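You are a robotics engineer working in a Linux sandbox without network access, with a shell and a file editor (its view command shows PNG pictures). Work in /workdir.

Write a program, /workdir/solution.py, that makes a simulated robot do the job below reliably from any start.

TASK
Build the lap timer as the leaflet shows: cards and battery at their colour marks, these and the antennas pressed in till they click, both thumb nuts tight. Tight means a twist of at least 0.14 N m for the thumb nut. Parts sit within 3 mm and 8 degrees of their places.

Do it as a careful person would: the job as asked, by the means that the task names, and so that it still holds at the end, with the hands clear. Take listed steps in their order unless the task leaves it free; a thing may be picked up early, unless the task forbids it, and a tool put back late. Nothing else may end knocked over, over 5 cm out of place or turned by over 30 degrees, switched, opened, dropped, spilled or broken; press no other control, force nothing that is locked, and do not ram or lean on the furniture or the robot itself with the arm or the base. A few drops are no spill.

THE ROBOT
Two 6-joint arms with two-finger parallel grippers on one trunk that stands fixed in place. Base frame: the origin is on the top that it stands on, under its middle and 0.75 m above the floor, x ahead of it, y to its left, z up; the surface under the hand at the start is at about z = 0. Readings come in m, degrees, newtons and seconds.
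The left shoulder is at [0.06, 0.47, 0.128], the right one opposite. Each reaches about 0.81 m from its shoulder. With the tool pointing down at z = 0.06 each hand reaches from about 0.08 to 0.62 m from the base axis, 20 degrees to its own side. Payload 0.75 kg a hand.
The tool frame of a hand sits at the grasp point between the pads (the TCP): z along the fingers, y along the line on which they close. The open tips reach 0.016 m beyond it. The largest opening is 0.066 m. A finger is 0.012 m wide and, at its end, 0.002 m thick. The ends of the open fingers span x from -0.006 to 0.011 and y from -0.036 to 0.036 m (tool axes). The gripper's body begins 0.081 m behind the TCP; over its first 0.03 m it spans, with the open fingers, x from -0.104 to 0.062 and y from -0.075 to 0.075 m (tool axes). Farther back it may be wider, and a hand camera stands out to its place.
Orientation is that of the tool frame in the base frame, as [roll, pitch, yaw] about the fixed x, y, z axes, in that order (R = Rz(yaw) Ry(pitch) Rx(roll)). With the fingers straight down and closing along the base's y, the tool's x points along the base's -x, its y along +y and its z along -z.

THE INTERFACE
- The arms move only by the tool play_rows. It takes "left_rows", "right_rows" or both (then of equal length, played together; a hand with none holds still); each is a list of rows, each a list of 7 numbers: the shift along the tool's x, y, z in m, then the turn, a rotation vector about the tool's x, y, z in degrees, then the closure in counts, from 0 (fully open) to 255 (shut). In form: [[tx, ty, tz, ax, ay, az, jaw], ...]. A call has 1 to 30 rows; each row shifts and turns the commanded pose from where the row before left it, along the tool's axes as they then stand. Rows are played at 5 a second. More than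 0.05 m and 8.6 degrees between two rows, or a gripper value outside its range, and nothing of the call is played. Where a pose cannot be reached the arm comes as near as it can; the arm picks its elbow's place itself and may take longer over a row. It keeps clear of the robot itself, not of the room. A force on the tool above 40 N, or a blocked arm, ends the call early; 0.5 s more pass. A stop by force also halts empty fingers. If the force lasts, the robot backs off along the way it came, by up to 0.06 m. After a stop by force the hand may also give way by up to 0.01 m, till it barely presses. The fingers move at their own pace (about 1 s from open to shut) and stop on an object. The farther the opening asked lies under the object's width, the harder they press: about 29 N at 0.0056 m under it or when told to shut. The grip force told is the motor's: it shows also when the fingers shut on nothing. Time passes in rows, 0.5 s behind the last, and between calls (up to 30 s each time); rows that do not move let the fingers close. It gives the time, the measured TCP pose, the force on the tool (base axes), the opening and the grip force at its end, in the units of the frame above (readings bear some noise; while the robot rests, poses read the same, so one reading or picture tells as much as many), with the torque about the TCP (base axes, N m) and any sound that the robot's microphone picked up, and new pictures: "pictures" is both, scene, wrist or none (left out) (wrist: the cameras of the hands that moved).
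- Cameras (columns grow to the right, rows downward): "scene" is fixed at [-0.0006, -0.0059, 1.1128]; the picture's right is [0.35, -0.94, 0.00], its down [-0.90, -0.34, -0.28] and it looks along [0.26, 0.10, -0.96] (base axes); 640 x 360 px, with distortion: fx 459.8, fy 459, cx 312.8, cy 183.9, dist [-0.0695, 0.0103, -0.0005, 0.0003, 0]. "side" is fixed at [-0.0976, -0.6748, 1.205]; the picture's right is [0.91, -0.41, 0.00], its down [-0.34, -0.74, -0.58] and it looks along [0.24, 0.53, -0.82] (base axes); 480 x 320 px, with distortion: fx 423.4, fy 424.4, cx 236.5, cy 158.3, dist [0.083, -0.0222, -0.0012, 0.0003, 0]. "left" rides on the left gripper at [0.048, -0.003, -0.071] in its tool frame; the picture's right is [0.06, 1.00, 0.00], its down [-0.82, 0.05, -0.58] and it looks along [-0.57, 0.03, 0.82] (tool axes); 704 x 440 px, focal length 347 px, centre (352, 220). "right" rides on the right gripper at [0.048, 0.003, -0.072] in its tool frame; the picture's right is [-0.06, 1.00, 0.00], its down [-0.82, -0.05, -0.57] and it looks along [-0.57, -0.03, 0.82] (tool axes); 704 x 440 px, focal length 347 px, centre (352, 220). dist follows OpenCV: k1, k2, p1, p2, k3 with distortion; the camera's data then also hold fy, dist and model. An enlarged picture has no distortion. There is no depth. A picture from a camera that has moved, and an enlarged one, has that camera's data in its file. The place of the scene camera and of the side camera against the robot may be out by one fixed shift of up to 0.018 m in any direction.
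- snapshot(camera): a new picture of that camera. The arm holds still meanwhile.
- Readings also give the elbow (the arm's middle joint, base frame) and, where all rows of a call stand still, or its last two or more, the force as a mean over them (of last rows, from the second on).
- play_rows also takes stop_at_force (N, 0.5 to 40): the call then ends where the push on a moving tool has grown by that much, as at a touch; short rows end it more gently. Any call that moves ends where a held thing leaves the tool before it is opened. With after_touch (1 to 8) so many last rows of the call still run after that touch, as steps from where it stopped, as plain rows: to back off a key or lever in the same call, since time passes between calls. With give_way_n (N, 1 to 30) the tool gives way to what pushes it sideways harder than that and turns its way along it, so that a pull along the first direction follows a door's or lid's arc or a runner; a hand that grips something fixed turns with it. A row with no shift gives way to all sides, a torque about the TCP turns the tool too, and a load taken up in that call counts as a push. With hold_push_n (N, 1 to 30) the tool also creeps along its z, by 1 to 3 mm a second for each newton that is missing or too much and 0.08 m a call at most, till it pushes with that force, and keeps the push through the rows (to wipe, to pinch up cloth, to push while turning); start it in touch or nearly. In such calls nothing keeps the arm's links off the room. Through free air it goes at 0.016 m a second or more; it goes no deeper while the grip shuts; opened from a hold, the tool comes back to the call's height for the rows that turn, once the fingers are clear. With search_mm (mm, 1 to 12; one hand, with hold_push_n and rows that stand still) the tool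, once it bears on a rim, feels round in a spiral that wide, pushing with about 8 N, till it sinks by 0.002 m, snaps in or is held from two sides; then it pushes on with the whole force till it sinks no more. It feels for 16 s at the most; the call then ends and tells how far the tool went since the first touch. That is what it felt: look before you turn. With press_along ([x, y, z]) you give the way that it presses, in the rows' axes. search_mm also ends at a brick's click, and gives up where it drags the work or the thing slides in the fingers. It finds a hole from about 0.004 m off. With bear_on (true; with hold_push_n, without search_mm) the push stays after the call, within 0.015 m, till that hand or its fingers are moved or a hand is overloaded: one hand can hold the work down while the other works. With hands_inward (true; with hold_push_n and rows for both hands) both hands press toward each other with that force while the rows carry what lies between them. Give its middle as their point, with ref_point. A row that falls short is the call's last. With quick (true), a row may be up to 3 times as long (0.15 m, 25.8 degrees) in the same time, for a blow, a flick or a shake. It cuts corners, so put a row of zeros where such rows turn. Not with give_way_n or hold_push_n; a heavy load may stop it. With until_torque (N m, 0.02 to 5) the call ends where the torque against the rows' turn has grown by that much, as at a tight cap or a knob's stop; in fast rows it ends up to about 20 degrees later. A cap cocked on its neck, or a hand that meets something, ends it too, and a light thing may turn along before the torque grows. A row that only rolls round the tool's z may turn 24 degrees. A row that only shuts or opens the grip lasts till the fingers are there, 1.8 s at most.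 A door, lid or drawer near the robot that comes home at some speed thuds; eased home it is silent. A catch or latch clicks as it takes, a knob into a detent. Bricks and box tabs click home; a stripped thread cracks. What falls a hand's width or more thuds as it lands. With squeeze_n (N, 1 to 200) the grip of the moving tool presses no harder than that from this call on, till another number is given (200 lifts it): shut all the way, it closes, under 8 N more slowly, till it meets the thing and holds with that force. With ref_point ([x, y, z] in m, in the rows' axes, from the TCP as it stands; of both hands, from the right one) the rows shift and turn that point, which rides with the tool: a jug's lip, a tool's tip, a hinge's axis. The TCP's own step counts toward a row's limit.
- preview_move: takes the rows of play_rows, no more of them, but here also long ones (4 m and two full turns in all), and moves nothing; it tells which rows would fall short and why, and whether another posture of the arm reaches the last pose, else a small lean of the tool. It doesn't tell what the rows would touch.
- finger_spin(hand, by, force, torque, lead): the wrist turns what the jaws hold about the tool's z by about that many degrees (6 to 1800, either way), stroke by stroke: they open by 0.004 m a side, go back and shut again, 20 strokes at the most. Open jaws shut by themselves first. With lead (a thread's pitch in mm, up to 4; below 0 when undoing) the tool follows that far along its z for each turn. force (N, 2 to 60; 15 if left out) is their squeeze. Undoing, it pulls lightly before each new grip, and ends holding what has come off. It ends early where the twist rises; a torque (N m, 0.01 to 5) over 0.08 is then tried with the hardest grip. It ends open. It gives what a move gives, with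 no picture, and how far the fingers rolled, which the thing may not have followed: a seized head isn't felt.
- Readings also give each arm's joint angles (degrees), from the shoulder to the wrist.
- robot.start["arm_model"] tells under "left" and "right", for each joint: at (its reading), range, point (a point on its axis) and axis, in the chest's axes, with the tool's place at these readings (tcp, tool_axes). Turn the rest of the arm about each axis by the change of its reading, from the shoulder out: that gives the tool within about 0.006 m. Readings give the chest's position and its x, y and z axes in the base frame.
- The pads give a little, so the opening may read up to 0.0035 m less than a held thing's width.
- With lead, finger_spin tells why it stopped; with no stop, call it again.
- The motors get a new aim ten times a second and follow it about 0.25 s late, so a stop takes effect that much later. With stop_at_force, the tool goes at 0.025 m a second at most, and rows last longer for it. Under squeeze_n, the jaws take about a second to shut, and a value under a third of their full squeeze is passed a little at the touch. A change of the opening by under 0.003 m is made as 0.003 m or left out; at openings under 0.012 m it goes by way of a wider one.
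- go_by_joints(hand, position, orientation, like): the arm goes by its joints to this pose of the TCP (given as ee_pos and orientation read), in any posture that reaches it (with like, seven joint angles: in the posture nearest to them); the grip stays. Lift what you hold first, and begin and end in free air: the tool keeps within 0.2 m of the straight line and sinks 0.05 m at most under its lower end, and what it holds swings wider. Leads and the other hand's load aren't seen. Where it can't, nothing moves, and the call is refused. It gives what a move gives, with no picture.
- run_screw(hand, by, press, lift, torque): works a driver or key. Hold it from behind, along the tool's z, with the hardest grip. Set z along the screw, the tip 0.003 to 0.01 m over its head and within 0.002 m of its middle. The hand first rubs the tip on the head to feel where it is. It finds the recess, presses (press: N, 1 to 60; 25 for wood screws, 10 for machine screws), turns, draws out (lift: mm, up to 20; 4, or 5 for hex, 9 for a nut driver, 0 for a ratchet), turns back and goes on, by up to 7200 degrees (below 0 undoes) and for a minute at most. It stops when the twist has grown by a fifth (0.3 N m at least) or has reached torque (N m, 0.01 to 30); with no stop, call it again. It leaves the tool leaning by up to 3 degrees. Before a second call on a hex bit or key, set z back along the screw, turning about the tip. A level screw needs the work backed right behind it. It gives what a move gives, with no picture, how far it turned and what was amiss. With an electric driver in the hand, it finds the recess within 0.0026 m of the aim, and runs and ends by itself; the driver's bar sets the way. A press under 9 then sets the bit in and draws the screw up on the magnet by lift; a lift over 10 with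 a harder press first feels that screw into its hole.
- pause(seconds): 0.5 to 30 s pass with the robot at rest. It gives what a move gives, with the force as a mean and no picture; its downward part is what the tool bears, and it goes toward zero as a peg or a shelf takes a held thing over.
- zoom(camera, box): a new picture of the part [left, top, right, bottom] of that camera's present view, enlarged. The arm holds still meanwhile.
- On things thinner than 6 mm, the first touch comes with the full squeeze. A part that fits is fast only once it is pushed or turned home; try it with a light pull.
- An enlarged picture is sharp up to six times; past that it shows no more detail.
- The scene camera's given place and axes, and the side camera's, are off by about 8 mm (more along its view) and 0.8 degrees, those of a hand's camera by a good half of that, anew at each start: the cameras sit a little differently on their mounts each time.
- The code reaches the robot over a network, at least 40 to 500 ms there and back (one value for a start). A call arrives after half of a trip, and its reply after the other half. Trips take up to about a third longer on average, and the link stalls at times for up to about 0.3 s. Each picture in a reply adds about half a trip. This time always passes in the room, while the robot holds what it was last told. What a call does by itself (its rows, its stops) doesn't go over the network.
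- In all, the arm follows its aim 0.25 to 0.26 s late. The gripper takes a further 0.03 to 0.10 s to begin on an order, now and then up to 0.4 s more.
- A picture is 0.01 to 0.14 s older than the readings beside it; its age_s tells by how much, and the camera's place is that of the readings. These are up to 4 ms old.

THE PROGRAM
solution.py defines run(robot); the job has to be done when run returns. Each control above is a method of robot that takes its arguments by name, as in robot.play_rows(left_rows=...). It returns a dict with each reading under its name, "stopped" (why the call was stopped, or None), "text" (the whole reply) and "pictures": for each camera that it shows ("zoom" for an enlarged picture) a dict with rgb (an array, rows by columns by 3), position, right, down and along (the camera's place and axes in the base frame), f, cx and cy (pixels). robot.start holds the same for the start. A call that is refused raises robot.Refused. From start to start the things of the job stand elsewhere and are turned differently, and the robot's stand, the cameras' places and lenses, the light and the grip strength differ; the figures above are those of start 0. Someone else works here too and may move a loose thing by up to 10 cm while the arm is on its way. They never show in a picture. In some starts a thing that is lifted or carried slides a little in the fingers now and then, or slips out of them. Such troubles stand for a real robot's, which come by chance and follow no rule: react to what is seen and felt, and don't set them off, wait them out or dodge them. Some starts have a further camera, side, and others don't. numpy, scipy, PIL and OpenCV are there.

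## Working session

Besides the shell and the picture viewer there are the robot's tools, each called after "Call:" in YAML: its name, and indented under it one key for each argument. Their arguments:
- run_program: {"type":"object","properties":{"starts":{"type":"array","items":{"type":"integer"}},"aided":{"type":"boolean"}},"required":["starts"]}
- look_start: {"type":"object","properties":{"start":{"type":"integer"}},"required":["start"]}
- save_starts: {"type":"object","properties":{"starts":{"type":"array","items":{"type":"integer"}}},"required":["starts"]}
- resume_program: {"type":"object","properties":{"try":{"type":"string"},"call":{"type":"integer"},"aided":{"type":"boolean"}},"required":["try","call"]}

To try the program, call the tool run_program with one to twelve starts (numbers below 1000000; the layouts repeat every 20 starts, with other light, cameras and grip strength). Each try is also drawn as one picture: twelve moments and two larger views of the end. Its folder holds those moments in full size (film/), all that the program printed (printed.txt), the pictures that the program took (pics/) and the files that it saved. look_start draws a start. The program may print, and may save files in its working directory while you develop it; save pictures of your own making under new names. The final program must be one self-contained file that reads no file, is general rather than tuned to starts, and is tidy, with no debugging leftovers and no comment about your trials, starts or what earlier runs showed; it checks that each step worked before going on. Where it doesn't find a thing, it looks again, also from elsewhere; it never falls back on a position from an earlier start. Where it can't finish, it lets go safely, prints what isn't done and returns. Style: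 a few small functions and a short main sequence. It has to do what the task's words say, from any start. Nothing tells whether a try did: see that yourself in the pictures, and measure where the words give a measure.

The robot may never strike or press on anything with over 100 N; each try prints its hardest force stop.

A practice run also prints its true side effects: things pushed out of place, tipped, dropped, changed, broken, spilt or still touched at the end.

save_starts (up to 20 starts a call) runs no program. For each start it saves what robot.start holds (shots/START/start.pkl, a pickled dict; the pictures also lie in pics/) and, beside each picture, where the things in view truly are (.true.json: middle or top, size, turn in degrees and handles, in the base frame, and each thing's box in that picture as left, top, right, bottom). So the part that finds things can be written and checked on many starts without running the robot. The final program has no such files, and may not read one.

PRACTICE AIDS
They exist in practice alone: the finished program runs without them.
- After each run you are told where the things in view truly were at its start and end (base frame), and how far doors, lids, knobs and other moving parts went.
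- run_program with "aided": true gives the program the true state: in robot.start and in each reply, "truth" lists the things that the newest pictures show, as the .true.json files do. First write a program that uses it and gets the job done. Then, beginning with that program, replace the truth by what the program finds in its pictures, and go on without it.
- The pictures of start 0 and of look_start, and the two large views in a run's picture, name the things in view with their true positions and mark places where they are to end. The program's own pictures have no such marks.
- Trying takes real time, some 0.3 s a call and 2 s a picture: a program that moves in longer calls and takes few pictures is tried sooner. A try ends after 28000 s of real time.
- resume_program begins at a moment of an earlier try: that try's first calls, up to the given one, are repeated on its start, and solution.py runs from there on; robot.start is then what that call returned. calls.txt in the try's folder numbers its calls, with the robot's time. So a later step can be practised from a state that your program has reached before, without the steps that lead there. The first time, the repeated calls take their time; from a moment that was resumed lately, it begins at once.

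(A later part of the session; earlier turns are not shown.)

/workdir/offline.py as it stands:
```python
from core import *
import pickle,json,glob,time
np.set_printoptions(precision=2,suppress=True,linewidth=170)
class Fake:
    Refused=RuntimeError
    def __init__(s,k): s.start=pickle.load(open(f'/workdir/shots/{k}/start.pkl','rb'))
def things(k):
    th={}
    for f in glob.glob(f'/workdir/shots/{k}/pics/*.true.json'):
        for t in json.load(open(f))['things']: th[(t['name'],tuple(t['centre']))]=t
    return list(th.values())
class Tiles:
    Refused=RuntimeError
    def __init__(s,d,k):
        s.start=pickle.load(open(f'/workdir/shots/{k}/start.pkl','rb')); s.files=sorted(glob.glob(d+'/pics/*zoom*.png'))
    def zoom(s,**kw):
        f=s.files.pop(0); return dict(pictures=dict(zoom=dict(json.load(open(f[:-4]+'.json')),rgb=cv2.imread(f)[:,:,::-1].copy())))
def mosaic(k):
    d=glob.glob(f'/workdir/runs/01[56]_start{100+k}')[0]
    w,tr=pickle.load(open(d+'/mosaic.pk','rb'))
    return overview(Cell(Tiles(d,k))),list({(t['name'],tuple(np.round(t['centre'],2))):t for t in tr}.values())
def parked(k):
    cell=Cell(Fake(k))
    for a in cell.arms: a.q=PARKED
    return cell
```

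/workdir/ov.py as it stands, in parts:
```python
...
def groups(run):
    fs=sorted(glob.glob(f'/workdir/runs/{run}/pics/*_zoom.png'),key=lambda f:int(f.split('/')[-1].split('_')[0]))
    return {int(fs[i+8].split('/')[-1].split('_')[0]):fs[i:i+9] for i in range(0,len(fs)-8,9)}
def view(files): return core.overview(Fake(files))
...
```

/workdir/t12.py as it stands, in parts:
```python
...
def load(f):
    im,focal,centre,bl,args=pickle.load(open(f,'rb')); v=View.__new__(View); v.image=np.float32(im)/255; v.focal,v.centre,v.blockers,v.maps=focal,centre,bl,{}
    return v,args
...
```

```bash
cd /workdir && cat src/7_cell.py src/8_finding.py
```

```text
# ---------------------------------------------------------------- the workplace

BASE_CREEP = np.diag([MM, MM, 0.5 * DEG]) ** 2
NEARER = np.diag([0.2, 0.2, 0.2, 1])


class Cell:
    """The robot, the parts and all that is known of them."""

    def __init__(self, robot):
        self.robot, self.belief, self.heard = robot, Belief(), ""
        self.scene_size = robot.start["pictures"]["scene"]["rgb"].shape[:2]
        self.arms = [Arm(self, "left"), Arm(self, "right")]
        self.leaflet = Thing("leaflet", LEAFLET, [resting(0, "x", 61)], 1, ("tan", 20, -114, 129, 0))
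        self.cover = cover()
        self.parts = [*map(card, CARD_SLOTS), battery(), self.cover, *map(nut, range(2)), *map(antenna, range(4))]
        self.base_found, self.base_home, self.holders, self.work, self.grip = False, None, {}, None, None
        self.decoys = []

    def call(self, control, **arguments):
        try:
            reply = getattr(self.robot, control)(**arguments)
        except self.robot.Refused as refusal:
            raise Failed(str(refusal))
        if "left_ee_pos" in reply:
            for arm in self.arms:
                arm.read(reply)
        self.heard += reply.get("heard", "")
        return reply

    def other(self, arm):
        return self.arms[arm is self.arms[0]]

    def place_of(self, part):
        if part is self.work and self.belief.carrier:
            return self.belief.part()
        return self.belief.base() @ part.seat if part.placed and self.base_found else part.pose

    def present_grip(self):
        """The grip as it is now, after any sliding in the fingers."""
        return Grip(inv(self.belief.held()), self.grip.width, self.grip.cost)

    def missing(self):
        return [part for part in self.parts if not part.placed and self.place_of(part) is None]

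    def note_holders(self):
        """Boxes that take in the holders, from the cards and antennas that stand in them."""
        for part in self.parts:
            if part.holder and part.pose is not None and np.allclose(part.pose[2, 2:], [1, HOLDER_TOP * MM]):
                x, y = part.holder
                self.holders[part] = part.pose, (-x, -y, -HOLDER_TOP), (x, y, 0)

    def known(self, without):
        places = ((part, self.place_of(part)) for part in (self.leaflet, *self.parts) if part is not without)
        return [(part, pose) for part, pose in places if pose is not None]

    def platforms(self):
        """The boxes, in mm, on which a thing may come to lie."""
        base = self.belief.base()
        return [*self.holders.values(), (base, (-128, -56, 0), (128, 56, PLATE_TOP))] + self.cover.placed * [
            (base @ self.cover.seat, self.cover.low / MM, self.cover.high / MM)]

    def floor_under(self, eye, way):
        """The height of the surface that bears a small thing seen that way."""
        floors = [0]
        for T, low, high in self.platforms():
            top = T[2, 3] + high[2] * MM
            x, y, _ = apply(inv(T), eye + way * (top + 6 * MM - eye[2]) / way[2]) / MM
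            floors.append(top * (low[0] < x < high[0] and low[1] < y < high[1]))
        return max(floors)

    def travel(self, arm, goal):
        if not np.isfinite(goal).all():
            raise Failed("a pose is out of reach")
        for stop in route(self, arm, goal):
            for q in np.linspace(arm.q, stop, 2 + int(abs((stop - arm.q) * [1, 1, 1, 1, 1, 0.4]).max()))[1:]:
                arm.move(q)

    def park(self, arm):
        if abs(arm.q - PARKED)[:5].max() > 5 * DEG:
            self.travel(arm, PARKED)

    def look(self, arm):
        return View(arm.play([[0] * 6], pictures="wrist")["pictures"][arm.name])

    def screen(self, view, camera, without, marks=()):
        """Tells a view what may hide things from it, and before which marks of the base no border can be told."""
        things = [(arm.pose() @ shift(y=side * arm.opening / 2), FINGERS[side])
                  for arm in self.arms for side in (1, -1)]
        things += [(pose, part.shape) for part, pose in self.known(without)]
        masks = [block(*(np.transpose(extent([mark])) / MM + [-1, 1])) for mark in marks]
        view.screen([(inv(camera) @ pose, shape) for pose, shape in things]
                    + [(NEARER @ inv(camera) @ self.belief.base(), masks)])

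    def showing(self, arm, q):
        """How many border points of the base the hand's camera would have in view in a posture."""
        present, arm.q = arm.q, q
        self.screen(arm.lens, arm.camera(), None)
        points, _, _ = arm.lens.samples(BASE, inv(arm.camera()) @ self.belief.base())
        arm.q = present
        return len(points)

    def see_base(self, arm, view):
        """Updates the base's place, by its own marks and by the cover once that is on; tells whether it was seen."""
        def before_camera(seat=np.eye(4)):
            return lambda: inv(arm.camera()) @ self.belief.base() @ seat

        self.belief.loosen("base", BASE_CREEP)
        seen = False
        if self.cover.placed:
            self.screen(view, arm.camera(), self.cover)
            seen = self.belief.learn(view, COVER, before_camera(self.cover.seat), "base", 36 * BASE_CREEP,
                                     spread(0.7, 0.3))
        self.screen(view, arm.camera(), None)
        return self.belief.learn(view, BASE, before_camera(), "base", (9 if seen else 36) * BASE_CREEP) or seen

    def see_work(self, arm, view):
        """Updates the place of the part in work, be it in a hand or lying about."""
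        belief, part, jump, least = self.belief, self.work, spread([8, 8, 3], [4, 4, 10]), 0.47
        if belief.carrier:
            belief.loosen("part", belief.sliding())
            jump, least = 25 * belief.sliding() + spread(0, [0, 9, 0]), 0.35
        self.screen(view, arm.camera(), part, [mark for mark in MARKS if mark.colour == part.colour])
        play = spread(0, 1.7 * MM / norm(part.high - part.low) / DEG)
        if not belief.learn(view, part.shape, lambda: inv(arm.camera()) @ belief.part(), "part", jump, play, least):
            self.decoys.append((part.colour, belief.part()))
            raise Failed(f"the {part.name} is not where it was")
# ---------------------------------------------------------------- finding things

LOOKOUTS = (0.2, 0.12), (0.36, 0.33), (0.17, 0.3), (0.36, 0.1)


def levelled(rgb):
    """A picture with its brightness bent so that the table has a middle tone."""
    value, table = rgb.max(2) / 255, likeness(rgb / 255, "table") > 0.5
    power = np.clip(np.log(0.62) / np.log(0.99 * np.median(value[table])), 0.7, 1.8) if table.mean() > 0.03 else 1
    return np.float32(rgb * np.maximum(value, 0.02)[..., None] ** (power - 1))


def overview(cell):
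    """The scene camera's picture, enlarged piece by piece and put together."""
    height, width = cell.scene_size
    boxes = [[i * width // 3, j * height // 3, (i + 1) * width // 3, (j + 1) * height // 3]
             for i in range(3) for j in range(3)]
    tiles = [cell.call("zoom", camera="scene", box=box)["pictures"]["zoom"] for box in boxes]
    middle = tiles[4]
    whole = dict(middle, rgb=np.zeros((3 * height, 3 * width, 3), np.float32), cx=middle["cx"] + width,
                 cy=middle["cy"] + height)
    for tile in tiles:
        scale = whole["f"] / tile["f"]
        x, y = (whole[c] - 0.5 - scale * (tile[c] - 0.5) for c in ("cx", "cy"))
        cv2.warpAffine(levelled(tile["rgb"]), np.array([[scale, 0, x], [0, scale, y]]), (3 * width, 3 * height),
                       whole["rgb"], borderMode=cv2.BORDER_TRANSPARENT)
    return View(whole)


def rests_along(thing, eye, ray, floor):
    """The poses, sorted by how it rests, that a thing may have if its spot of colour lies on a ray."""
    step = np.clip(12 * MM / norm(thing.high - thing.low), 3 * DEG, 15 * DEG)
    for rest in thing.rests:
        upright = rest[2, 2] > 0.99
        headings = turn("z", np.arange(0, 2 * np.pi / len(thing.spins) ** upright, step))
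        poses = shift(z=max(floor - upright * rest[2, 3], 0)) @ headings @ rest
        spots = (poses @ np.r_[thing.spot, 1])[:, :3]
        poses[:, :3, 3] += eye + ray * (spots[:, 2:] - eye[2]) / ray[2] - spots
        yield poses


def odds(cell, thing, pose):
    """What speaks for a pose before any picture: things mostly stand upright, but the battery only in a holder."""
    if pose[2, 2] < 0.99:
        return 0
    if thing.shape is not BATTERY:
        return 0.05
    return 0.15 if np.isclose(cell.floor_under(pose[:3, 3], -UP), HOLDER_TOP * MM) else -0.12


def find(cell, view, camera, thing):
    """Where a thing rests, judged from the spots of its colour that no known thing explains; or None."""
    def merit(pose):
        return view.merit(thing.shape, inv(camera) @ pose)

    def refined(guess):
        axes = np.kron(np.eye(2), guess[:3, :3])
        fit = view.best_fit(thing.shape, inv(camera) @ guess, axes.T @ spread([6, 6, 2], [1, 1, 6]) @ axes)
        pose = camera @ fit.pose
        level = shift(*pose[:2, 3], guess[2, 3]) @ turn("z", heading_of(pose @ inv(guess))) @ frame(guess[:3, :3])
        refuted = [T for colour, T in cell.decoys if colour == thing.colour and norm((T - pose)[:2, 3]) < 25 * MM]
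        against = 0.22 * bool(refuted) + 0.15 * sum(T[2, :3] @ pose[2, :3] > 0.8 for T in refuted)
        against += 0.35 * ramp(view.mottle(fit.pose, thing.plain), 0.05, 0.12)
        return merit(pose) + fit.hits / (fit.count + 30) + odds(cell, thing, guess) - against, level

    eye, guesses, loose = camera[:3, 3], [], isinstance(thing, Part)
    marks = apply(inv(camera) @ cell.belief.base(), [piece.points.mean(0) for piece in BASE[2:-2]])
    cell.screen(view, camera, thing)
    for ray, angle in view.spots(thing.colour, thing.spot_size / eye[2]):
        way = camera[:3, :3] @ ray
        if way[2] > -0.1:
            continue
        floor = cell.floor_under(eye, way) if loose else 0
        distance = (max(thing.rests[0][2, 3], floor) + thing.rests[0][2, :3] @ thing.spot - eye[2]) / way[2]
        x, y, _ = eye + way * distance
        explained = (view.hidden(ray[None] * (distance + 4 * MM))[0]
                     or loose and norm(marks - ray * marks[:, 2:], axis=1).min() < 5 * MM)
        if -0.1 < x < 0.85 and abs(y) < 0.62 and 0.55 < angle * distance / thing.spot_size < 1.9 and not explained:
            guesses += [max(poses, key=merit) for poses in rests_along(thing, eye, way, floor)]
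    quality, pose = max(map(refined, sorted(guesses, key=merit)[-10:]), key=lambda option: option[0], default=(0, None))
    return pose if quality > 0.54 else None


def find_base(cell, view, camera):
    """Finds the base together with the parts on it; the cover looks alike both ways, so then its heading is kept."""
    placed = [part for part in cell.parts if part.placed]
    spots = [("blue", 14, CARD_SLOTS["blue"], 0.8, BOARD_TOP)]
    spots += [(part.colour, part.spot_size / MM, *apply(part.seat, part.spot) / MM) for part in placed[:6]]
    shape = BASE + [piece.placed(part.seat) for part in placed for piece in part.shape]
    pose = find(cell, view, camera(), Thing("base", shape, [resting(0)], 1, spots[-1]))
    if pose is not None:
        if cell.cover.placed and np.cos(heading_of(pose) - heading_of(cell.belief.base())) < 0:
            pose = pose @ cell.cover.seat @ cell.cover.spins[1] @ inv(cell.cover.seat)
        if norm(apply(pose - cell.belief.base(), BASE[0].corners), axis=1).max() > 8 * MM:
            cell.belief.restart("base", [*pose[:2, 3], heading_of(pose)], 900 * BASE_CREEP)
        cell.belief.loosen("base", 4 * BASE_CREEP)
        cell.belief.learn(view, shape, lambda: inv(camera()) @ cell.belief.base())
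    cell.base_found = pose is not None


def search(cell, view, camera):
    """Looks in one view for each thing whose place is not known; camera gives the view's pose."""
    if cell.leaflet.pose is None:
        cell.leaflet.pose = find(cell, view, camera(), cell.leaflet)
    if not cell.base_found:
        find_base(cell, view, camera)
    for part in cell.missing() if cell.base_found else ():
        part.pose = find(cell, view, camera(), part)


def take_nearest_first(cell):
    """Sorts the places of parts that are alike, so that one that has fallen on the base is cleared away first."""
    for shape in (NUT, ANTENNA):
        alike = [part for part in cell.parts if part.shape is shape and not part.placed and part.pose is not None]
        poses = sorted((part.pose for part in alike), key=lambda pose: norm((pose - cell.belief.base())[:2, 3]))
        for part, pose in zip(alike, poses):
            part.pose = pose


def survey(cell):
    """Finds everything afresh: with the scene camera, and what that leaves open with the hands' cameras."""
    for arm in cell.arms:
        cell.park(arm)
    view, cell.base_found = overview(cell), False
    for thing in (cell.leaflet, *cell.parts):
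        thing.pose = None
    search(cell, view, lambda: view.told_pose @ from_vec(cell.belief.of("scene")))
    for (x, y), arm in itertools.product(LOOKOUTS, cell.arms):
        if cell.missing() or not cell.base_found:
            for q in viewpoints(cell, arm, (x, -arm.mirror * y, 0), 0.33, 1):
                cell.travel(arm, q)
                search(cell, cell.look(arm), arm.camera)
                cell.park(arm)
    if not cell.base_found:
        raise Failed("the base is not to be seen")
    if cell.missing():
        cell.decoys.clear()
    take_nearest_first(cell)
    cell.note_holders()


def calibrate(cell):
    """Learns the errors of both arms and their cameras from the fingers and from views of the base."""
    survey(cell)
    for arm in cell.arms:
        cell.belief.learn(cell.look(arm), finger_edges(arm.opening), lambda: inv(arm.eye()))
        for q in base_views(cell, arm, 5):
            cell.travel(arm, q)
            if not cell.see_base(arm, cell.look(arm)):
                raise Failed("the base is not where it was")
        cell.park(arm)
    cell.base_home = cell.belief.base()
```

```bash
cd /workdir && cat src/9_actions.py src/A_main.py
```

```text
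# ---------------------------------------------------------------- actions

SEARCH = np.array([(0, 0), (0, 0), (0, 1), (0, -1), (1, 0), (-1, 0), (1, 1), (-1, -1), (1, -1), (-1, 1)]) * 1.8 * MM
SIDESTEPS = np.array([shift(r * np.cos(a), r * np.sin(a), z) for r in (0.035, 0.06, 0.09) for z in (0, 0.04)
                      for a in np.arange(12) * np.pi / 6])
NUT_OPENING, NUT_GRIP_HEIGHT = 30 * MM, 18.5 * MM
SNUG, TIGHT, HARDEST_TWIST = 0.08, (0.145, 0.145, 0.14, 0.13), 0.25


def way_out(T):
    """Up and back from a tool pose, in the plane of the pads."""
    way = UP - T[:3, 2]
    return unit(way - T[:3, 1] * (way @ T[:3, 1]))


def holds(arm, grip):
    return -4 * MM < arm.opening - grip.width < 1.5 * MM


def close_in(cell, arm, grip, way):
    """Brings the open hand round the part in work, looking as it goes, and shuts it."""
    def backed(distance):
        return arm.backed(arm.solve(cell.belief.part() @ grip.tool), distance, way)

    arm.grip(grip.opening)
    cell.travel(arm, backed(55 * MM))
    planned = cell.belief.part()
    cell.see_work(arm, cell.look(arm))
    if norm((cell.belief.part() - planned)[:3, 3]) > 25 * MM:
        raise Failed(f"the {cell.work.name} has moved")
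    approach = Approach(arm, backed(26 * MM) - backed(0))
    approach.settle(arm.pose(backed(26 * MM)), 2 * MM, 2)
    cell.see_work(arm, cell.look(arm))
    if approach.settle(cell.belief.part() @ grip.tool, 1.2 * MM, 3) > 3.5 * MM:
        grip.cost += 1
        raise Failed(f"the hand did not get round the {cell.work.name}")
    arm.relax()
    arm.grip(0)
    if not holds(arm, grip):
        arm.grip(grip.opening)
        arm.move(backed(30 * MM))
        raise Failed(f"the fingers missed the {cell.work.name}")
    cell.belief.hand_to(arm, grip)
    cell.grip = grip


def let_go(cell, arm, way):
    arm.relax()
    arm.grip(cell.grip.opening)
    arm.move(arm.backed(arm.q, 35 * MM, way))


def grasp(cell, arm, grip, pose):
    cell.grip = grip
    cell.park(cell.other(arm))
    cell.belief.follow(pose, spread([5, 5, 0.5], [0.7, 0.7, 5]))
    close_in(cell, arm, grip, way_out(pose @ grip.tool))
    cell.work.pose = None


def take(cell, arm, grip, pose):
    grasp(cell, arm, grip, pose)
    arm.move(arm.backed(arm.q, 20 * MM))
    arm.move(arm.backed(arm.q, 35 * MM))


def hand_over(cell, giver, grip, spin):
    belief, taker, old = cell.belief, cell.other(giver), cell.grip
    cell.travel(giver, Planner(cell, cell.work).meeting(giver, belief.held(), spin @ grip.tool))
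    giver.relax()
    cell.see_work(giver, cell.look(giver))
    belief.after = belief.after @ spin
    close_in(cell, taker, grip, -(belief.part() @ grip.tool)[:3, 2])
    taker.relax()
    giver.grip(old.opening)
    giver.move(giver.backed(giver.q, 60 * MM, -giver.pose()[:3, 2]))
    belief.loosen("part", spread([1.2, 0.1, 1.2], [0.2, 3, 0.2]))
    cell.park(giver)


def inspect(cell, arm):
    """Shows the held part to the other hand's camera, which sees from the side how it has turned in the fingers."""
    def merit(angle):
        turned = arm.pose() @ shift(*PAD) @ turn("y", angle) @ shift(*-PAD) @ belief.held()
        return view.merit(part.shape, inv(other.camera()) @ turned, 20)

    belief, part, other = cell.belief, cell.work, cell.other(arm)
    middle = apply(belief.held(), (part.low + part.high) / 2)
    tool = inv(belief.held()) @ shift(*middle) @ turn("x", 125 * DEG) @ shift(z=-75 * MM)
    cell.travel(arm, Planner(cell, part).meeting(arm, belief.held(), tool))
    other.grip(OPEN)
    cell.travel(other, other.solve(belief.part() @ tool))
    view = cell.look(other)
    cell.screen(view, other.camera(), part)
    belief.of("part")[4] += max(np.arange(-96, 97, 8) * DEG, key=merit)
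    belief.loosen("part", spread([3, 0, 3], [0, 6, 0]))
    cell.see_work(other, view)
    cell.park(other)


def release(cell, arm):
    """Lets go of the part where it stands, draws back, and returns the pose in which it is then seen."""
    cell.belief.drop()
    let_go(cell, arm, way_out(arm.pose()))
    cell.see_work(arm, cell.look(arm))
    return cell.belief.part()


def set_down(cell, arm, spot):
    cell.travel(arm, arm.backed(arm.solve(spot @ inv(cell.belief.held())), 25 * MM))
    cell.see_work(arm, cell.look(arm))
    arm.move(arm.solve(shift(z=-2 * MM) @ spot @ inv(cell.belief.held())))
    release(cell, arm)
    cell.work.pose = spot


def lay_down(cell, arm):
    """Puts the held part on an open place of the table: upright if that can be, else tilted as it is."""
    planner = Planner(cell, cell.work)
    for axes in (np.eye(3), cell.belief.part()[:3, :3]):
        spots = planner.free_spots(axes)
        clearance = planner.room.gaps(carry(spots, cell.work.balls))[1:].min(0)
        costs = planner.effort(arm, cell.present_grip(), spots) + 4 * ramp(clearance, 80 * MM, 0)
        if np.isfinite(costs).any():
            return set_down(cell, arm, spots[costs.argmin()])
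    raise Failed(f"there is no place to put the {cell.work.name} down")


def sidesteps(cell, arm, lookout):
    """Postures from which the base shows, those first that show much and are close to a lookout."""
    q = np.array([*arm.solve(SIDESTEPS @ arm.pose(lookout)), *base_views(cell, arm, 12)])
    q = q[in_range(q)]
    q = q[Room(cell, cell.work).gaps(load_balls(cell, arm, q)).min(0) > 12 * MM]
    shown = np.array([min(cell.showing(arm, p), 150) for p in q])
    steps = norm((arm.pose(q) - arm.pose(lookout))[:, :3, 3], axis=1)
    return [q[k] for k in np.argsort(-shown / (0.1 + steps)) if shown[k] >= 30]


def size_up(cell, arm, lookout):
    """Looks at the held part and the base from a posture; if too little of the base shows there, from close by."""
    def look_from(q):
        cell.travel(arm, q)
        view = cell.look(arm)
        cell.see_work(arm, view)
        return view

    if cell.showing(arm, lookout) > 40 and cell.see_base(arm, look_from(lookout)):
        return
    others = sidesteps(cell, arm, lookout)
    if not others:
        cell.grip.cost += 10
        raise Failed("there is no view of the base")
    if not any(cell.see_base(arm, look_from(q)) for q in others[:3]):
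        raise Failed("the base is not where it was")
    look_from(lookout)


def pressed_home(cell, approach, goal):
    """Presses ever harder till the part clicks; it stops if the part stays on the rim."""
    part, foot, places = cell.work, cell.belief.held()[:3, 3], []
    for force in range(8, 37, 4):
        approach.press(goal, foot, force)
        places.append(cell.belief.part()[:3, 3] - UP * part.seat[2, 3])
        height, moved = places[-1][2], places[-1] - places[0]
        if "snap" in cell.heard:
            return True
        if height < -6 * MM:
            raise Failed(f"the {part.name} sinks beside its place")
        if norm(moved[:2]) > 3 * MM:
            raise Failed(f"the {part.name} twists in the fingers")
        if force >= 20 and height > part.rim - 2.5 * MM and moved[2] > -1.5 * MM:
            cell.belief.touch(part.seat[2, 3] + part.rim)
            break
    return False


def lowered_on(cell, approach, goal):
    """Bears down lightly; if the part sinks past the tips of the studs, it is lowered all the way."""
    arm, part = approach.arm, cell.work
    approach.press(goal, cell.belief.held()[:3, 3], 4)
    if cell.belief.part()[2, 3] > part.seat[2, 3] + part.rim - 1.8 * MM:
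        cell.belief.touch(part.seat[2, 3] + part.rim)
        return False
    arm.move(arm.solve(shift(z=-part.rim) @ arm.pose()))
    return True


def feel_stud(cell, approach, goal):
    """Rests the nut's face on the stud's tip, to learn the height from which it has to sink."""
    part = cell.work
    approach.press(goal, cell.belief.held()[:3, 3], 4)
    if cell.belief.part()[2, 3] > part.seat[2, 3] + part.rim - 4 * MM:
        cell.belief.touch(part.seat[2, 3] + part.rim)
    return False


def insert(cell, arm, spin):
    """Lowers the held part on its place, feels for the way in, and presses it home."""
    belief, part = cell.belief, cell.work

    def tool(height, x=0, y=0):
        return belief.base() @ shift(x, y, height) @ part.seat @ spin @ inv(belief.held())

    cell.park(cell.other(arm))
    cell.heard = ""
    approach = Approach(arm, arm.backed(arm.solve(tool(part.rim)), part.hover + 2 * MM) - arm.solve(tool(part.rim)))
    probes = [(feel_stud, spin[:2, 1] * 5.5 * MM)] * part.slack
    for probe, (x, y) in probes + [(pressed_home if part.clicks else lowered_on, offset) for offset in SEARCH]:
        size_up(cell, arm, arm.backed(arm.solve(tool(part.rim + part.hover)), 15 * MM))
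        approach.settle(tool(part.rim + 5 * MM, x, y), 0.7 * MM, 3)
        approach.land(tool(part.rim - 2 * MM, x, y))
        if probe(cell, approach, tool(part.rim - 2 * MM, x, y)):
            break
        arm.relax()
        arm.move(arm.backed(arm.q, part.hover))
    else:
        cell.grip.cost += 10
        raise Failed(f"the {part.name} does not go in")
    if part.clicks:
        belief.drop()
        let_go(cell, arm, way_out(arm.pose()))
    else:
        miss = to_vec(inv(belief.base() @ part.seat @ spin) @ release(cell, arm))
        if norm(miss[:2]) > 4 * MM or miss[2] > 8 * MM:
            raise Failed(f"the {part.name} is not in its place")
    part.placed = True


def turning_post(cell, seat):
    """The cost, the arm and its rolls at the start and end of a stroke, for the arm with most room to turn a nut."""
    options, room, rolls = [(np.inf, None, 0, 0)], Room(cell, cell.work), np.arange(-160, 161, 5) * DEG
    for arm in cell.arms:
        q = np.tile(arm.solve(seat @ shift(z=30 * MM) @ DOWN), (len(rolls), 1))
        q[:, 5] = rolls * arm.mirror
        clear = np.isfinite(strain(q)) & (room.gaps(arm.balls(q, NUT_OPENING)).min(0) > 12 * MM)
        for run in np.split(np.arange(len(rolls)), np.flatnonzero(np.diff(clear)) + 1):
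            if clear[run[0]] and len(run) > 20:
                options.append((np.median(strain(q[run])) + 60 / len(run) + norm(q[0, 1]), arm, *q[run[[0, -1]], 5]))
    return min(options, key=lambda option: option[0])


def make_room(cell):
    """Slides the base by its cover to a little way from its first place, so that a hand gets room to turn the nut."""
    nut, cover, base = cell.work, cell.cover, cell.belief.base()
    others, plate = Room(cell, None, with_base=False), box_balls(*extent(BASE[:1]))
    steps = SIDESTEPS[:12] @ shift(*(cell.base_home - base)[:3, 3])
    steps = [step for step in steps if others.gaps(carry(step @ base, plate))[1:].min() > 5 * MM]
    costs = [turning_post(cell, step @ base @ nut.seat)[0] for step in steps]
    if np.isfinite(min(costs, default=np.inf)):
        cell.work, cover.pose = cover, base @ cover.seat
        arm, grip, pose = Planner(cell, cover).first_hold()
        grasp(cell, arm, grip, pose)
        cell.belief.drop()
        cell.work = nut
        arm.drag(steps[np.argmin(costs)] @ arm.pose())
        let_go(cell, arm, way_out(arm.pose()))
        survey(cell)
    if not turning_post(cell, cell.place_of(nut))[1]:
        raise Failed(f"no hand has room to turn the {nut.name}")


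def stand_over(cell, arm, roll):
    """The posture with the wrist's axis on that of the nut in work and the finger tips just above the cover."""
    x, y, _ = cell.belief.part()[:3, 3]
    return np.r_[arm.solve(shift(x, y, cell.work.seat[2, 3] + NUT_GRIP_HEIGHT) @ DOWN)[:5], roll]


def stroke(cell, arm, roll, rows, limit, off_axis=0):
    """Comes down on the nut, grips and rolls the wrist, and rises again; tells whether the twist grew to the limit."""
    arm.move(arm.backed(stand_over(cell, arm, roll), 22 * MM))
    cell.belief.loosen("part", spread([1.5, 1.5, 0.7], 0.1))
    cell.see_work(arm, cell.look(arm))
    q = stand_over(cell, arm, roll)
    if Approach(arm, arm.backed(q, 18 * MM) - q).settle(arm.pose(q) @ shift(-off_axis), 1.1 * MM, 3) > 6 * MM:
        raise Failed(f"the hand did not get round the {cell.work.name}")
    arm.relax()
    arm.grip(0)
    if not holds(arm, cell.work.grips[0]):
        raise Failed(f"the fingers missed the {cell.work.name}")
    stop = arm.play([[0, 0, 0, 0, 0, angle] for angle in rows], until_torque=limit)["stopped"]
    arm.relax()
    arm.grip(NUT_OPENING)
    arm.move(arm.backed(arm.q, 22 * MM))
    return "torque" in (stop or "")


def tighten(cell):
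    """Runs the nut down till it is snug, twists it with the middle of the pads till it is tight, and adds a margin.

    A weak grip slips at about the twist that is asked for; the slow strokes then make the nut creep on past it."""
    _, arm, first, last = turning_post(cell, cell.place_of(cell.work))
    if not arm:
        return make_room(cell)
    cell.belief.follow(cell.place_of(cell.work) @ shift(z=3 * MM), spread([3, 3, 2], 0.5))
    cell.park(cell.other(arm))
    arm.grip(NUT_OPENING)
    cell.travel(arm, arm.backed(stand_over(cell, arm, first), 22 * MM))
    twist = functools.partial(stroke, cell, arm, first)
    long, short, slow = [20] * round(abs(last - first) / DEG / 20 - 0.4), [4] * 10, [1.4] * 30
    for _ in range(11 * 18 // len(long)):
        if twist(long, SNUG) and any(twist(short, limit, PAD[0]) for limit in TIGHT):
            for _ in range(3):
                twist(slow, HARDEST_TWIST, PAD[0])
            cell.work.slack = False
            return
    raise Failed(f"the {cell.work.name} does not get tight")
# ---------------------------------------------------------------- the job

def advance(cell, part):
    """Takes the next step that brings a part nearer to its place."""
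    carrier = cell.belief.carrier
    if part.placed:
        return tighten(cell)
    if not carrier:
        if part.pose is None:
            raise Failed(f"the {part.name} is not to be seen")
        return take(cell, *Planner(cell, part).first_hold())
    cost, action, arguments = Planner(cell, part).onward(carrier, cell.present_grip())
    if np.isinf(cost):
        lay_down(cell, carrier)
        raise Failed(f"the {part.name} has to be taken anew")
    action(cell, *arguments)


def stand_back(cell):
    """Takes the strain off both arms, opens hands that carry nothing and draws them back."""
    belief = cell.belief
    if belief.carrier and not holds(belief.carrier, cell.grip):
        belief.drop()
    for arm in sorted(cell.arms, key=lambda arm: arm is belief.carrier):
        if abs(arm.q - PARKED)[:5].max() > 5 * DEG:
            arm.relax()
            if arm is not belief.carrier:
                arm.grip(arm.opening + 10 * MM)
            arm.move(arm.backed(arm.q, 40 * MM, UP if arm is belief.carrier else -arm.pose()[:3, 2]))


def fit(cell, part):
    """Brings one part to its place; after a mishap it looks at everything anew and goes on from there."""
    mishaps = 0
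    while not part.done():
        cell.work = part
        try:
            if mishaps:
                stand_back(cell)
                survey(cell)
                if cell.belief.carrier and part.clicks:
                    inspect(cell, cell.belief.carrier)
            while not part.done():
                advance(cell, part)
        except Failed as trouble:
            print(f"{part.name}: {trouble}")
            if cell.grip:
                cell.grip.cost += mishaps
            mishaps += 1
            if mishaps > 7:
                raise


def give_up(cell):
    stand_back(cell)
    if cell.belief.carrier:
        lay_down(cell, cell.belief.carrier)


def attempt(step, *arguments):
    try:
        step(*arguments)
    except Failed as trouble:
        print(trouble)
        return False
    return True


def build(cell):
    for arm in cell.arms:
        arm.move(tucked(arm.q))
        arm.move(PARKED)
    if not any(attempt(calibrate, cell) for _ in range(3)):
        raise Failed("the arms could not take their bearings")
    survey(cell)
    for part in cell.parts:
        fit(cell, part)


def run(robot):
    cell = Cell(robot)
    if not attempt(build, cell):
        attempt(give_up, cell)
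        print("Not done:", ", ".join(part.name for part in cell.parts if not part.done()))
    for arm in cell.arms:
        attempt(cell.park, arm)
```

```bash
cd /workdir && cat ov.py && cat t23.py && cat t5.py && ls runs/037_start300 | head && cat runs/037_start300/printed.txt | head -20
```

```text
"""overviews of a run rebuilt from its pictures: views(run) -> {call: View}"""
import glob,json,re,cv2,numpy as np,core
def pic(path):
    d=json.load(open(path[:-4]+'.json')); d['rgb']=cv2.imread(path)[:,:,::-1].copy(); return d
class Fake:
    scene_size=(360,640)
    def __init__(s,files): s.files=iter(files)
    def call(s,*a,**k): return {'pictures':{'zoom':pic(next(s.files))}}
def groups(run):
    fs=sorted(glob.glob(f'/workdir/runs/{run}/pics/*_zoom.png'),key=lambda f:int(f.split('/')[-1].split('_')[0]))
    return {int(fs[i+8].split('/')[-1].split('_')[0]):fs[i:i+9] for i in range(0,len(fs)-8,9)}
def view(files): return core.overview(Fake(files))
def files(run,L):
    """call number -> picture file"""
    fs=sorted([f for f in glob.glob(f'/workdir/runs/{run}/pics/*.png') if not f.split('/')[-1].startswith('000_')],key=lambda f:int(f.split('/')[-1].split('_')[0]))
    ns=[n for n in L if L[n]['call']=='zoom' or L[n]['kw'].get('pictures')]
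    assert len(ns)==len(fs),(len(ns),len(fs)); return dict(zip(ns,fs))
from offline import *
import core,inspect as I,ov,sys
src=I.getsource(core.find).replace("    quality, pose = max(map(refined","    return [refined(g) for g in sorted(guesses,key=merit)[-10:]]\n    quality, pose = max(map(refined")
ns=dict(core.__dict__); exec(src,ns); find2=ns['find']
def rep(tag,cell,v):
    new=battery(); cell.parts[4]=new; cell.decoys=[]; best={}
    for q,P in find2(cell,v,v.told_pose@from_vec(cell.belief.of('scene')),new):
        key=tuple(np.round(P[2,:3]).astype(int)); best[key]=max(best.get(key,-9),q)
    print(tag,' '.join('%s:%.2f'%(''.join('0+-'[i] for i in k),q) for k,q in sorted(best.items(),key=lambda kv:-kv[1])),flush=True)
cell=pickle.load(open('v/cell17.pk','rb')); v,tr=mosaic(17); rep(117,cell,v)
print([t for t in tr if 'batt' in t['name'] or 'holder' in t['name']])
cv2.imwrite('v/a.png',(v.image[:,:,::-1]*255)[300:800,200:900])
for run in ('034_start277','032_start257'):
    g=ov.groups(run); ks=sorted(g); f=sorted(glob.glob(f'runs/{run}/ck_*.pk'))[0]; cell=pickle.load(open(f,'rb'))[0]
    for p in cell.parts: p.placed=False
    rep(run+f[-8:],cell,ov.view(g[ks[1]]))
"""cache surveyed cells"""
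from offline import *
import sys,core
for k in map(int,sys.argv[1:]):
    v,tr=mosaic(k); cell=parked(k); t0=time.time()
    core.overview=lambda c:v
    b=[t for t in tr if t['name']=='timer base'][0]
    survey(cell)
    d=[b['centre'][0]-cell.belief.of('base')[0],b['centre'][1]-cell.belief.of('base')[1]]
    cell.belief.restart('base',[*b['centre'][:2],b['yaw']*DEG],BASE_CREEP*0)
    cell.belief.learn(v,BASE,lambda:inv(v.told_pose@from_vec(cell.belief.of('scene')))@cell.belief.base())
    survey(cell); out=[]
    for th in cell.parts:
        c=apply(th.pose,(th.low+th.high)/2); nm=th.name.split()[-1] if 'card' in th.name else th.name.rstrip(' 1234')
        out.append(min([norm(c-t['centre']) for t in tr if nm in t['name'] and 'holder' not in t['name']]+[9])/MM)
    print(k,f'{time.time()-t0:.0f}s',np.array(d)/MM,np.round(out),flush=True)
    cell.robot=None; pickle.dump(cell,open(f'v/cell{k}.pk','wb'))
calls.txt
film
film.png
pics
printed.txt
solution.py
cover: the cover is not to be seen
cover: the cover is not to be seen
cover: the cover is not to be seen
cover: the cover is not to be seen
cover: the cover is not to be seen
```

```bash
cd /workdir && cat > t25.py <<'E'
import ov,cv2,numpy as np
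g=ov.groups('037_start300'); print(sorted(g))
ks=sorted(g)
ims=[]
for k in (ks[1],ks[2],ks[-1]):
    v=ov.view(g[k]); ims.append((v.image[:,:,::-1]*255).clip(0,255).astype(np.uint8))
cv2.imwrite('v/a.png',ims[0]); cv2.imwrite('v/b.png',np.hstack([i[100:800,0:800] for i in ims[1:]]))
E
python3 t25.py; cat offline.py
```

```text
[14, 117, 375, 425, 473, 522, 569]
from core import *
import pickle,json,glob,time
np.set_printoptions(precision=2,suppress=True,linewidth=170)
class Fake:
    Refused=RuntimeError
    def __init__(s,k): s.start=pickle.load(open(f'/workdir/shots/{k}/start.pkl','rb'))
def things(k):
    th={}
    for f in glob.glob(f'/workdir/shots/{k}/pics/*.true.json'):
        for t in json.load(open(f))['things']: th[(t['name'],tuple(t['centre']))]=t
    return list(th.values())
class Tiles:
    Refused=RuntimeError
    def __init__(s,d,k):
        s.start=pickle.load(open(f'/workdir/shots/{k}/start.pkl','rb')); s.files=sorted(glob.glob(d+'/pics/*zoom*.png'))
    def zoom(s,**kw):
        f=s.files.pop(0); return dict(pictures=dict(zoom=dict(json.load(open(f[:-4]+'.json')),rgb=cv2.imread(f)[:,:,::-1].copy())))
def mosaic(k):
    d=glob.glob(f'/workdir/runs/01[56]_start{100+k}')[0]
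    w,tr=pickle.load(open(d+'/mosaic.pk','rb'))
    return overview(Cell(Tiles(d,k))),list({(t['name'],tuple(np.round(t['centre'],2))):t for t in tr}.values())
def parked(k):
    cell=Cell(Fake(k))
    for a in cell.arms: a.q=PARKED
    return cell
```

View /workdir/v/a.png

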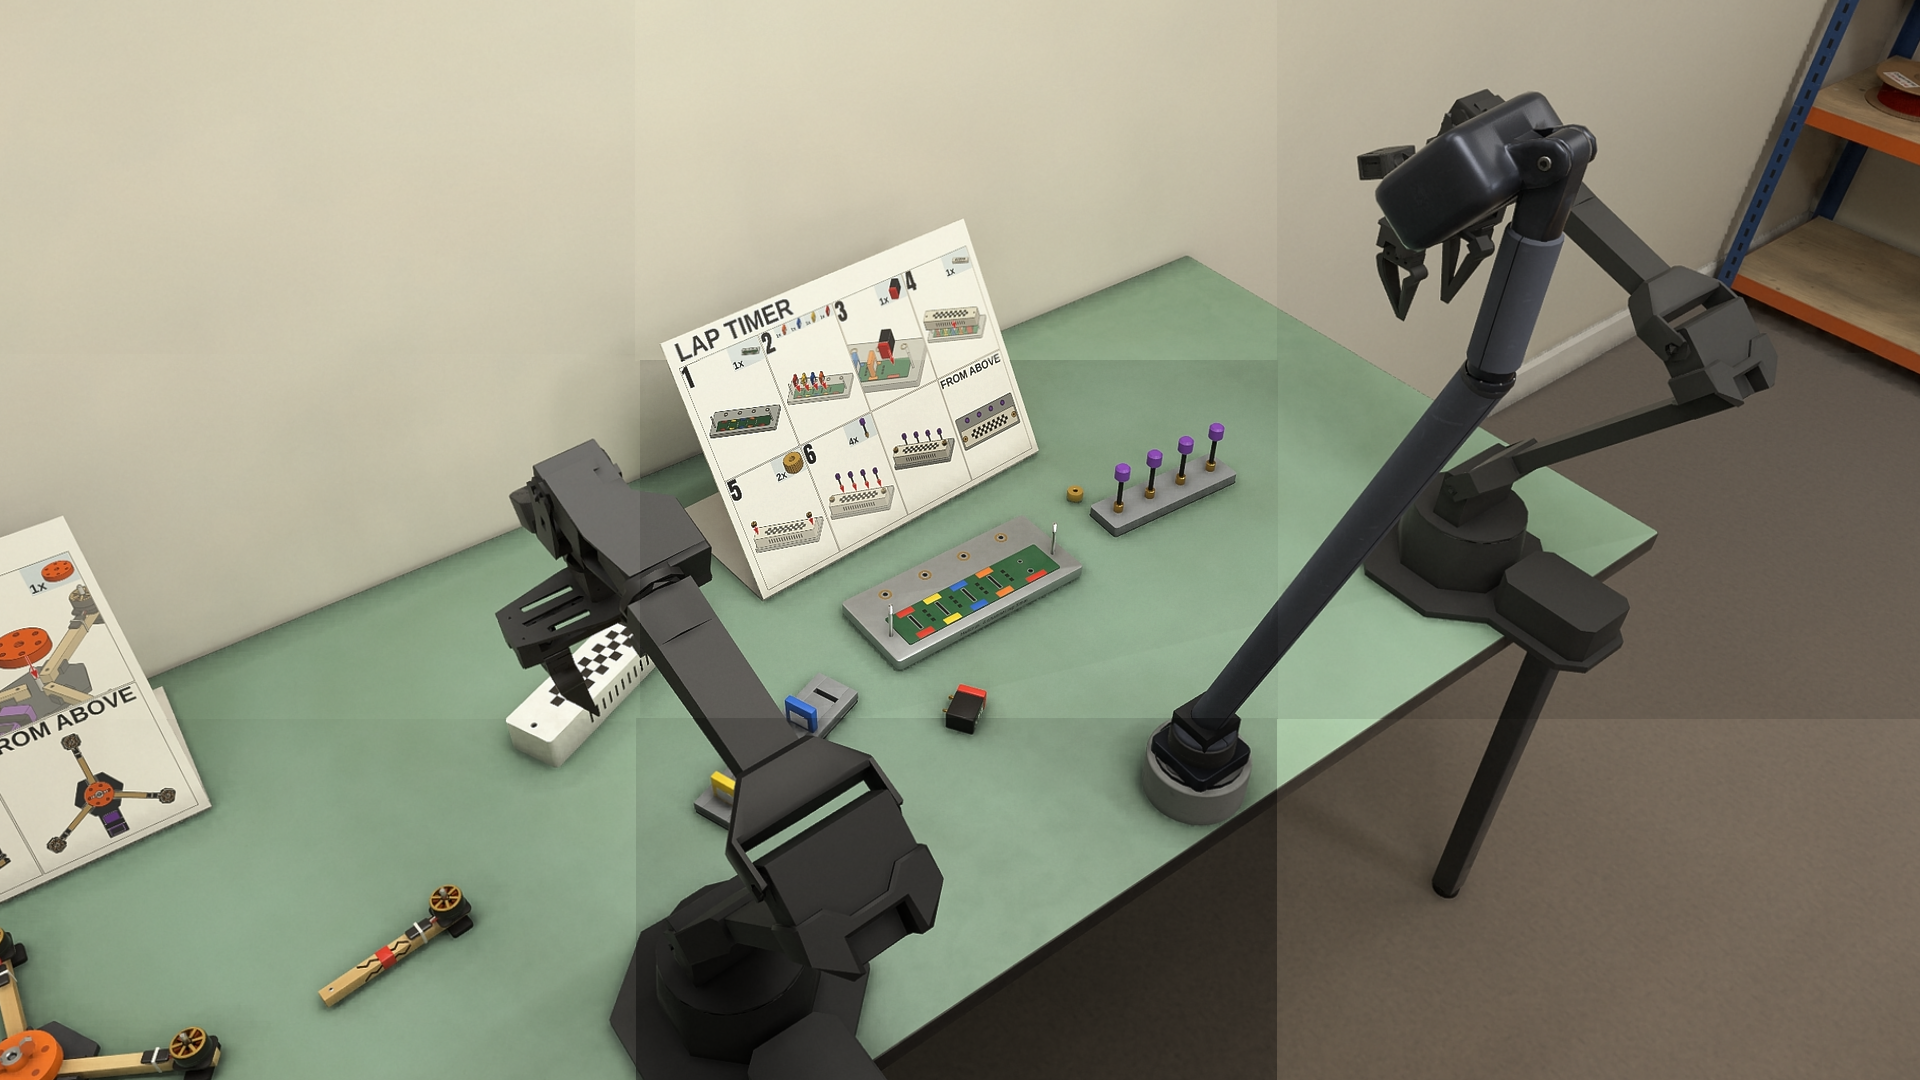

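```bash
cd /workdir && ls runs/037_start300/pics | grep -v zoom | grep png | awk -F_ '{printf "%s_%s ", $1,$2}' | cut -c1-2500; cat tile.py; grep -n "" runs/037_start300/calls.txt | sed -n '325,380p' | cut -c1-110
```

```text
000_left.png 000_right.png 000_scene.png 000_side.png 018_left.png 025_right.png 030_left.png 035_right.png 041_left.png 047_right.png 052_left.png 059_right.png 063_left.png 066_left.png 072_left.png 076_left.png 080_left.png 083_left.png 087_right.png 090_right.png 094_right.png 098_right.png 1002_right.png 1014_right.png 1026_right.png 102_right.png 1041_right.png 1046_right.png 1058_right.png 105_right.png 1063_right.png 1090_right.png 1096_right.png 1107_right.png 1112_right.png 1139_right.png 1143_right.png 1154_right.png 1178_right.png 1183_right.png 1194_right.png 1198_right.png 121_left.png 127_right.png 133_left.png 138_right.png 142_left.png 148_right.png 154_left.png 159_right.png 166_left.png 170_left.png 182_left.png 200_left.png 205_left.png 217_left.png 236_left.png 240_left.png 252_left.png 270_left.png 276_left.png 288_left.png 310_left.png 314_left.png 324_left.png 329_right.png 333_right.png 348_right.png 379_left.png 384_right.png 389_left.png 394_right.png 398_left.png 403_right.png 409_left.png 414_right.png 429_left.png 434_right.png 438_left.png 441_right.png 446_left.png 451_right.png 456_left.png 461_right.png 476_left.png 481_right.png 487_left.png 491_right.png 495_left.png 500_right.png 505_left.png 511_right.png 525_left.png 531_right.png 535_left.png 538_right.png 542_left.png 547_right.png 553_left.png 558_right.png 572_left.png 577_right.png 582_left.png 586_left.png 590_left.png 601_left.png 605_left.png 620_left.png 626_right.png 631_right.png 641_right.png 643_right.png 665_right.png 667_right.png 681_right.png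 688_left.png 700_left.png 711_left.png 723_left.png 734_left.png 746_left.png 759_left.png 770_left.png 781_left.png 792_left.png 804_left.png 816_left.png 827_left.png 844_right.png 848_right.png 858_right.png 860_right.png 878_right.png 880_right.png 899_right.png 907_right.png 918_right.png 929_right.png 945_right.png 956_right.png 967_right.png 978_right.png 990_right.png 
import sys, cv2, numpy as np
def tile(files,out,cols=2,scale=1.0,labels=True):
    ims=[cv2.imread(f) if isinstance(f,str) else f for f in files]
    ims=[cv2.resize(i,None,fx=scale,fy=scale,interpolation=cv2.INTER_CUBIC if scale>1 else cv2.INTER_AREA) for i in ims]
    H=max(i.shape[0] for i in ims);W=max(i.shape[1] for i in ims)
    rows=(len(ims)+cols-1)//cols
    o=np.zeros((rows*H,cols*W,3),np.uint8)
    for k,i in enumerate(ims):
        y,x=k//cols*H,k%cols*W
        o[y:y+i.shape[0],x:x+i.shape[1]]=i
        if labels and isinstance(files[k],str): cv2.putText(o,files[k].split('/')[-1][:-4],(x+3,y+14),0,0.5,(255,0,255),1)
    cv2.imwrite(out,o)
if __name__=='__main__':
    tile(sys.argv[4:],sys.argv[1],int(sys.argv[2]),float(sys.argv[3]))
325:325 438.0 s go_by_joints
326:326 439.5 s go_by_joints
327:327 439.6 s zoom
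328:328 439.7 s zoom
329:329 439.7 s zoom
330:330 439.8 s zoom
331:331 439.9 s zoom
332:332 440.0 s zoom
333:333 440.1 s zoom
334:334 440.1 s zoom
335:335 440.2 s zoom
336:336 454.1 s go_by_joints
337:337 455.6 s go_by_joints
338:338 456.3 s play_rows
339:339 460.1 s go_by_joints
340:340 461.6 s go_by_joints
341:341 463.6 s go_by_joints
342:342 465.1 s go_by_joints
343:343 465.8 s play_rows
344:344 469.3 s go_by_joints
345:345 470.8 s go_by_joints
346:346 473.0 s go_by_joints
347:347 474.8 s go_by_joints
348:348 475.5 s play_rows
349:349 479.3 s go_by_joints
350:350 481.0 s go_by_joints
351:351 484.0 s go_by_joints
352:352 484.7 s play_rows
353:353 488.5 s go_by_joints
354:354 490.1 s go_by_joints
355:355 491.5 s go_by_joints
356:356 492.2 s play_rows
357:357 494.5 s go_by_joints
358:358 495.9 s go_by_joints
359:359 498.1 s go_by_joints
360:360 499.9 s go_by_joints
361:361 500.6 s play_rows
362:362 503.7 s go_by_joints
363:363 505.5 s go_by_joints
364:364 507.6 s go_by_joints
365:365 509.3 s go_by_joints
366:366 510.0 s play_rows
367:367 513.8 s go_by_joints
368:368 515.4 s go_by_joints
369:369 517.2 s go_by_joints
370:370 518.6 s go_by_joints
371:371 519.3 s play_rows
372:372 521.5 s go_by_joints
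373:373 522.9 s go_by_joints
374:374 522.9 s zoom
375:375 523.0 s zoom
376:376 523.1 s zoom
377:377 523.2 s zoom
378:378 523.2 s zoom
379:379 523.3 s zoom
380:380 523.4 s zoom
```

```bash
cd /workdir && P=runs/037_start300/pics; python3 tile.py v/a.png 3 0.8 $P/379_left.png $P/389_left.png $P/398_left.png $P/409_left.png $P/572_left.png $P/582_left.png; python3 - <<'E'
import glob,json,numpy as np
np.set_printoptions(precision=2,suppress=True)
for d in sorted(glob.glob('/workdir/runs/03[57]_start*')):
    j=json.load(open(d+'/pics/000_scene.json')); print(d[-12:],np.array(j['position']),np.array(j['along']),round(j['f']), 'side' if glob.glob(d+'/pics/000_side.json') else '')
E
```

```text
035_start281 [-0.08 -0.1   0.96] [ 0.38  0.1  -0.92] 438 side
035_start282 [ 0.45 -0.05  1.47] [-0.08  0.1  -0.99] 460 side
035_start283 [-0.02 -0.11  1.  ] [ 0.24  0.24 -0.94] 460 side
035_start285 [-0.05  0.07  1.07] [ 0.16  0.04 -0.99] 421 side
035_start286 [-0.   -0.09  0.98] [ 0.19  0.14 -0.97] 460 side
035_start288 [-0.   -0.05  1.11] [ 0.22  0.02 -0.98] 460 side
035_start289 [-0.08 -0.05  1.09] [ 0.31  0.02 -0.95] 437 side
035_start292 [-0.28  0.03  1.39] [ 0.39 -0.03 -0.92] 460 side
035_start294 [-0.1  -0.22  1.05] [ 0.31  0.15 -0.94] 415 side
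035_start297 [ 0.13 -0.07  1.05] [ 0.12  0.17 -0.98] 445 side
035_start298 [-0.03 -0.35  1.05] [ 0.16  0.32 -0.93] 424 side
035_start299 [-0.07 -0.1   1.  ] [ 0.3   0.09 -0.95] 387 side
037_start300 [-0.52  0.71  1.05] [ 0.62 -0.43 -0.66] 460 side
037_start304 [ 0.61 -0.02  1.04] [-0.27 -0.03 -0.96] 360 side
037_start307 [ 0.13 -0.16  1.47] [ 0.08  0.15 -0.98] 460 side
037_start310 [-0.1  -0.12  1.06] [ 0.33  0.1  -0.94] 460 side
037_start311 [ 0.21 -0.13  1.41] [ 0.03  0.12 -0.99] 460 side
037_start312 [-0.13 -0.3   1.41] [ 0.28  0.19 -0.94] 460 side
037_start313 [-0.08 -0.16  1.04] [ 0.34  0.13 -0.93] 460 side
037_start315 [0.01 0.06 1.02] [ 0.28 -0.01 -0.96] 458 side
037_start316 [ 0.02 -0.02  1.11] [ 0.25  0.04 -0.97] 460 side
037_start319 [-0.08 -0.12  0.99] [ 0.32  0.08 -0.94] 392 side
```

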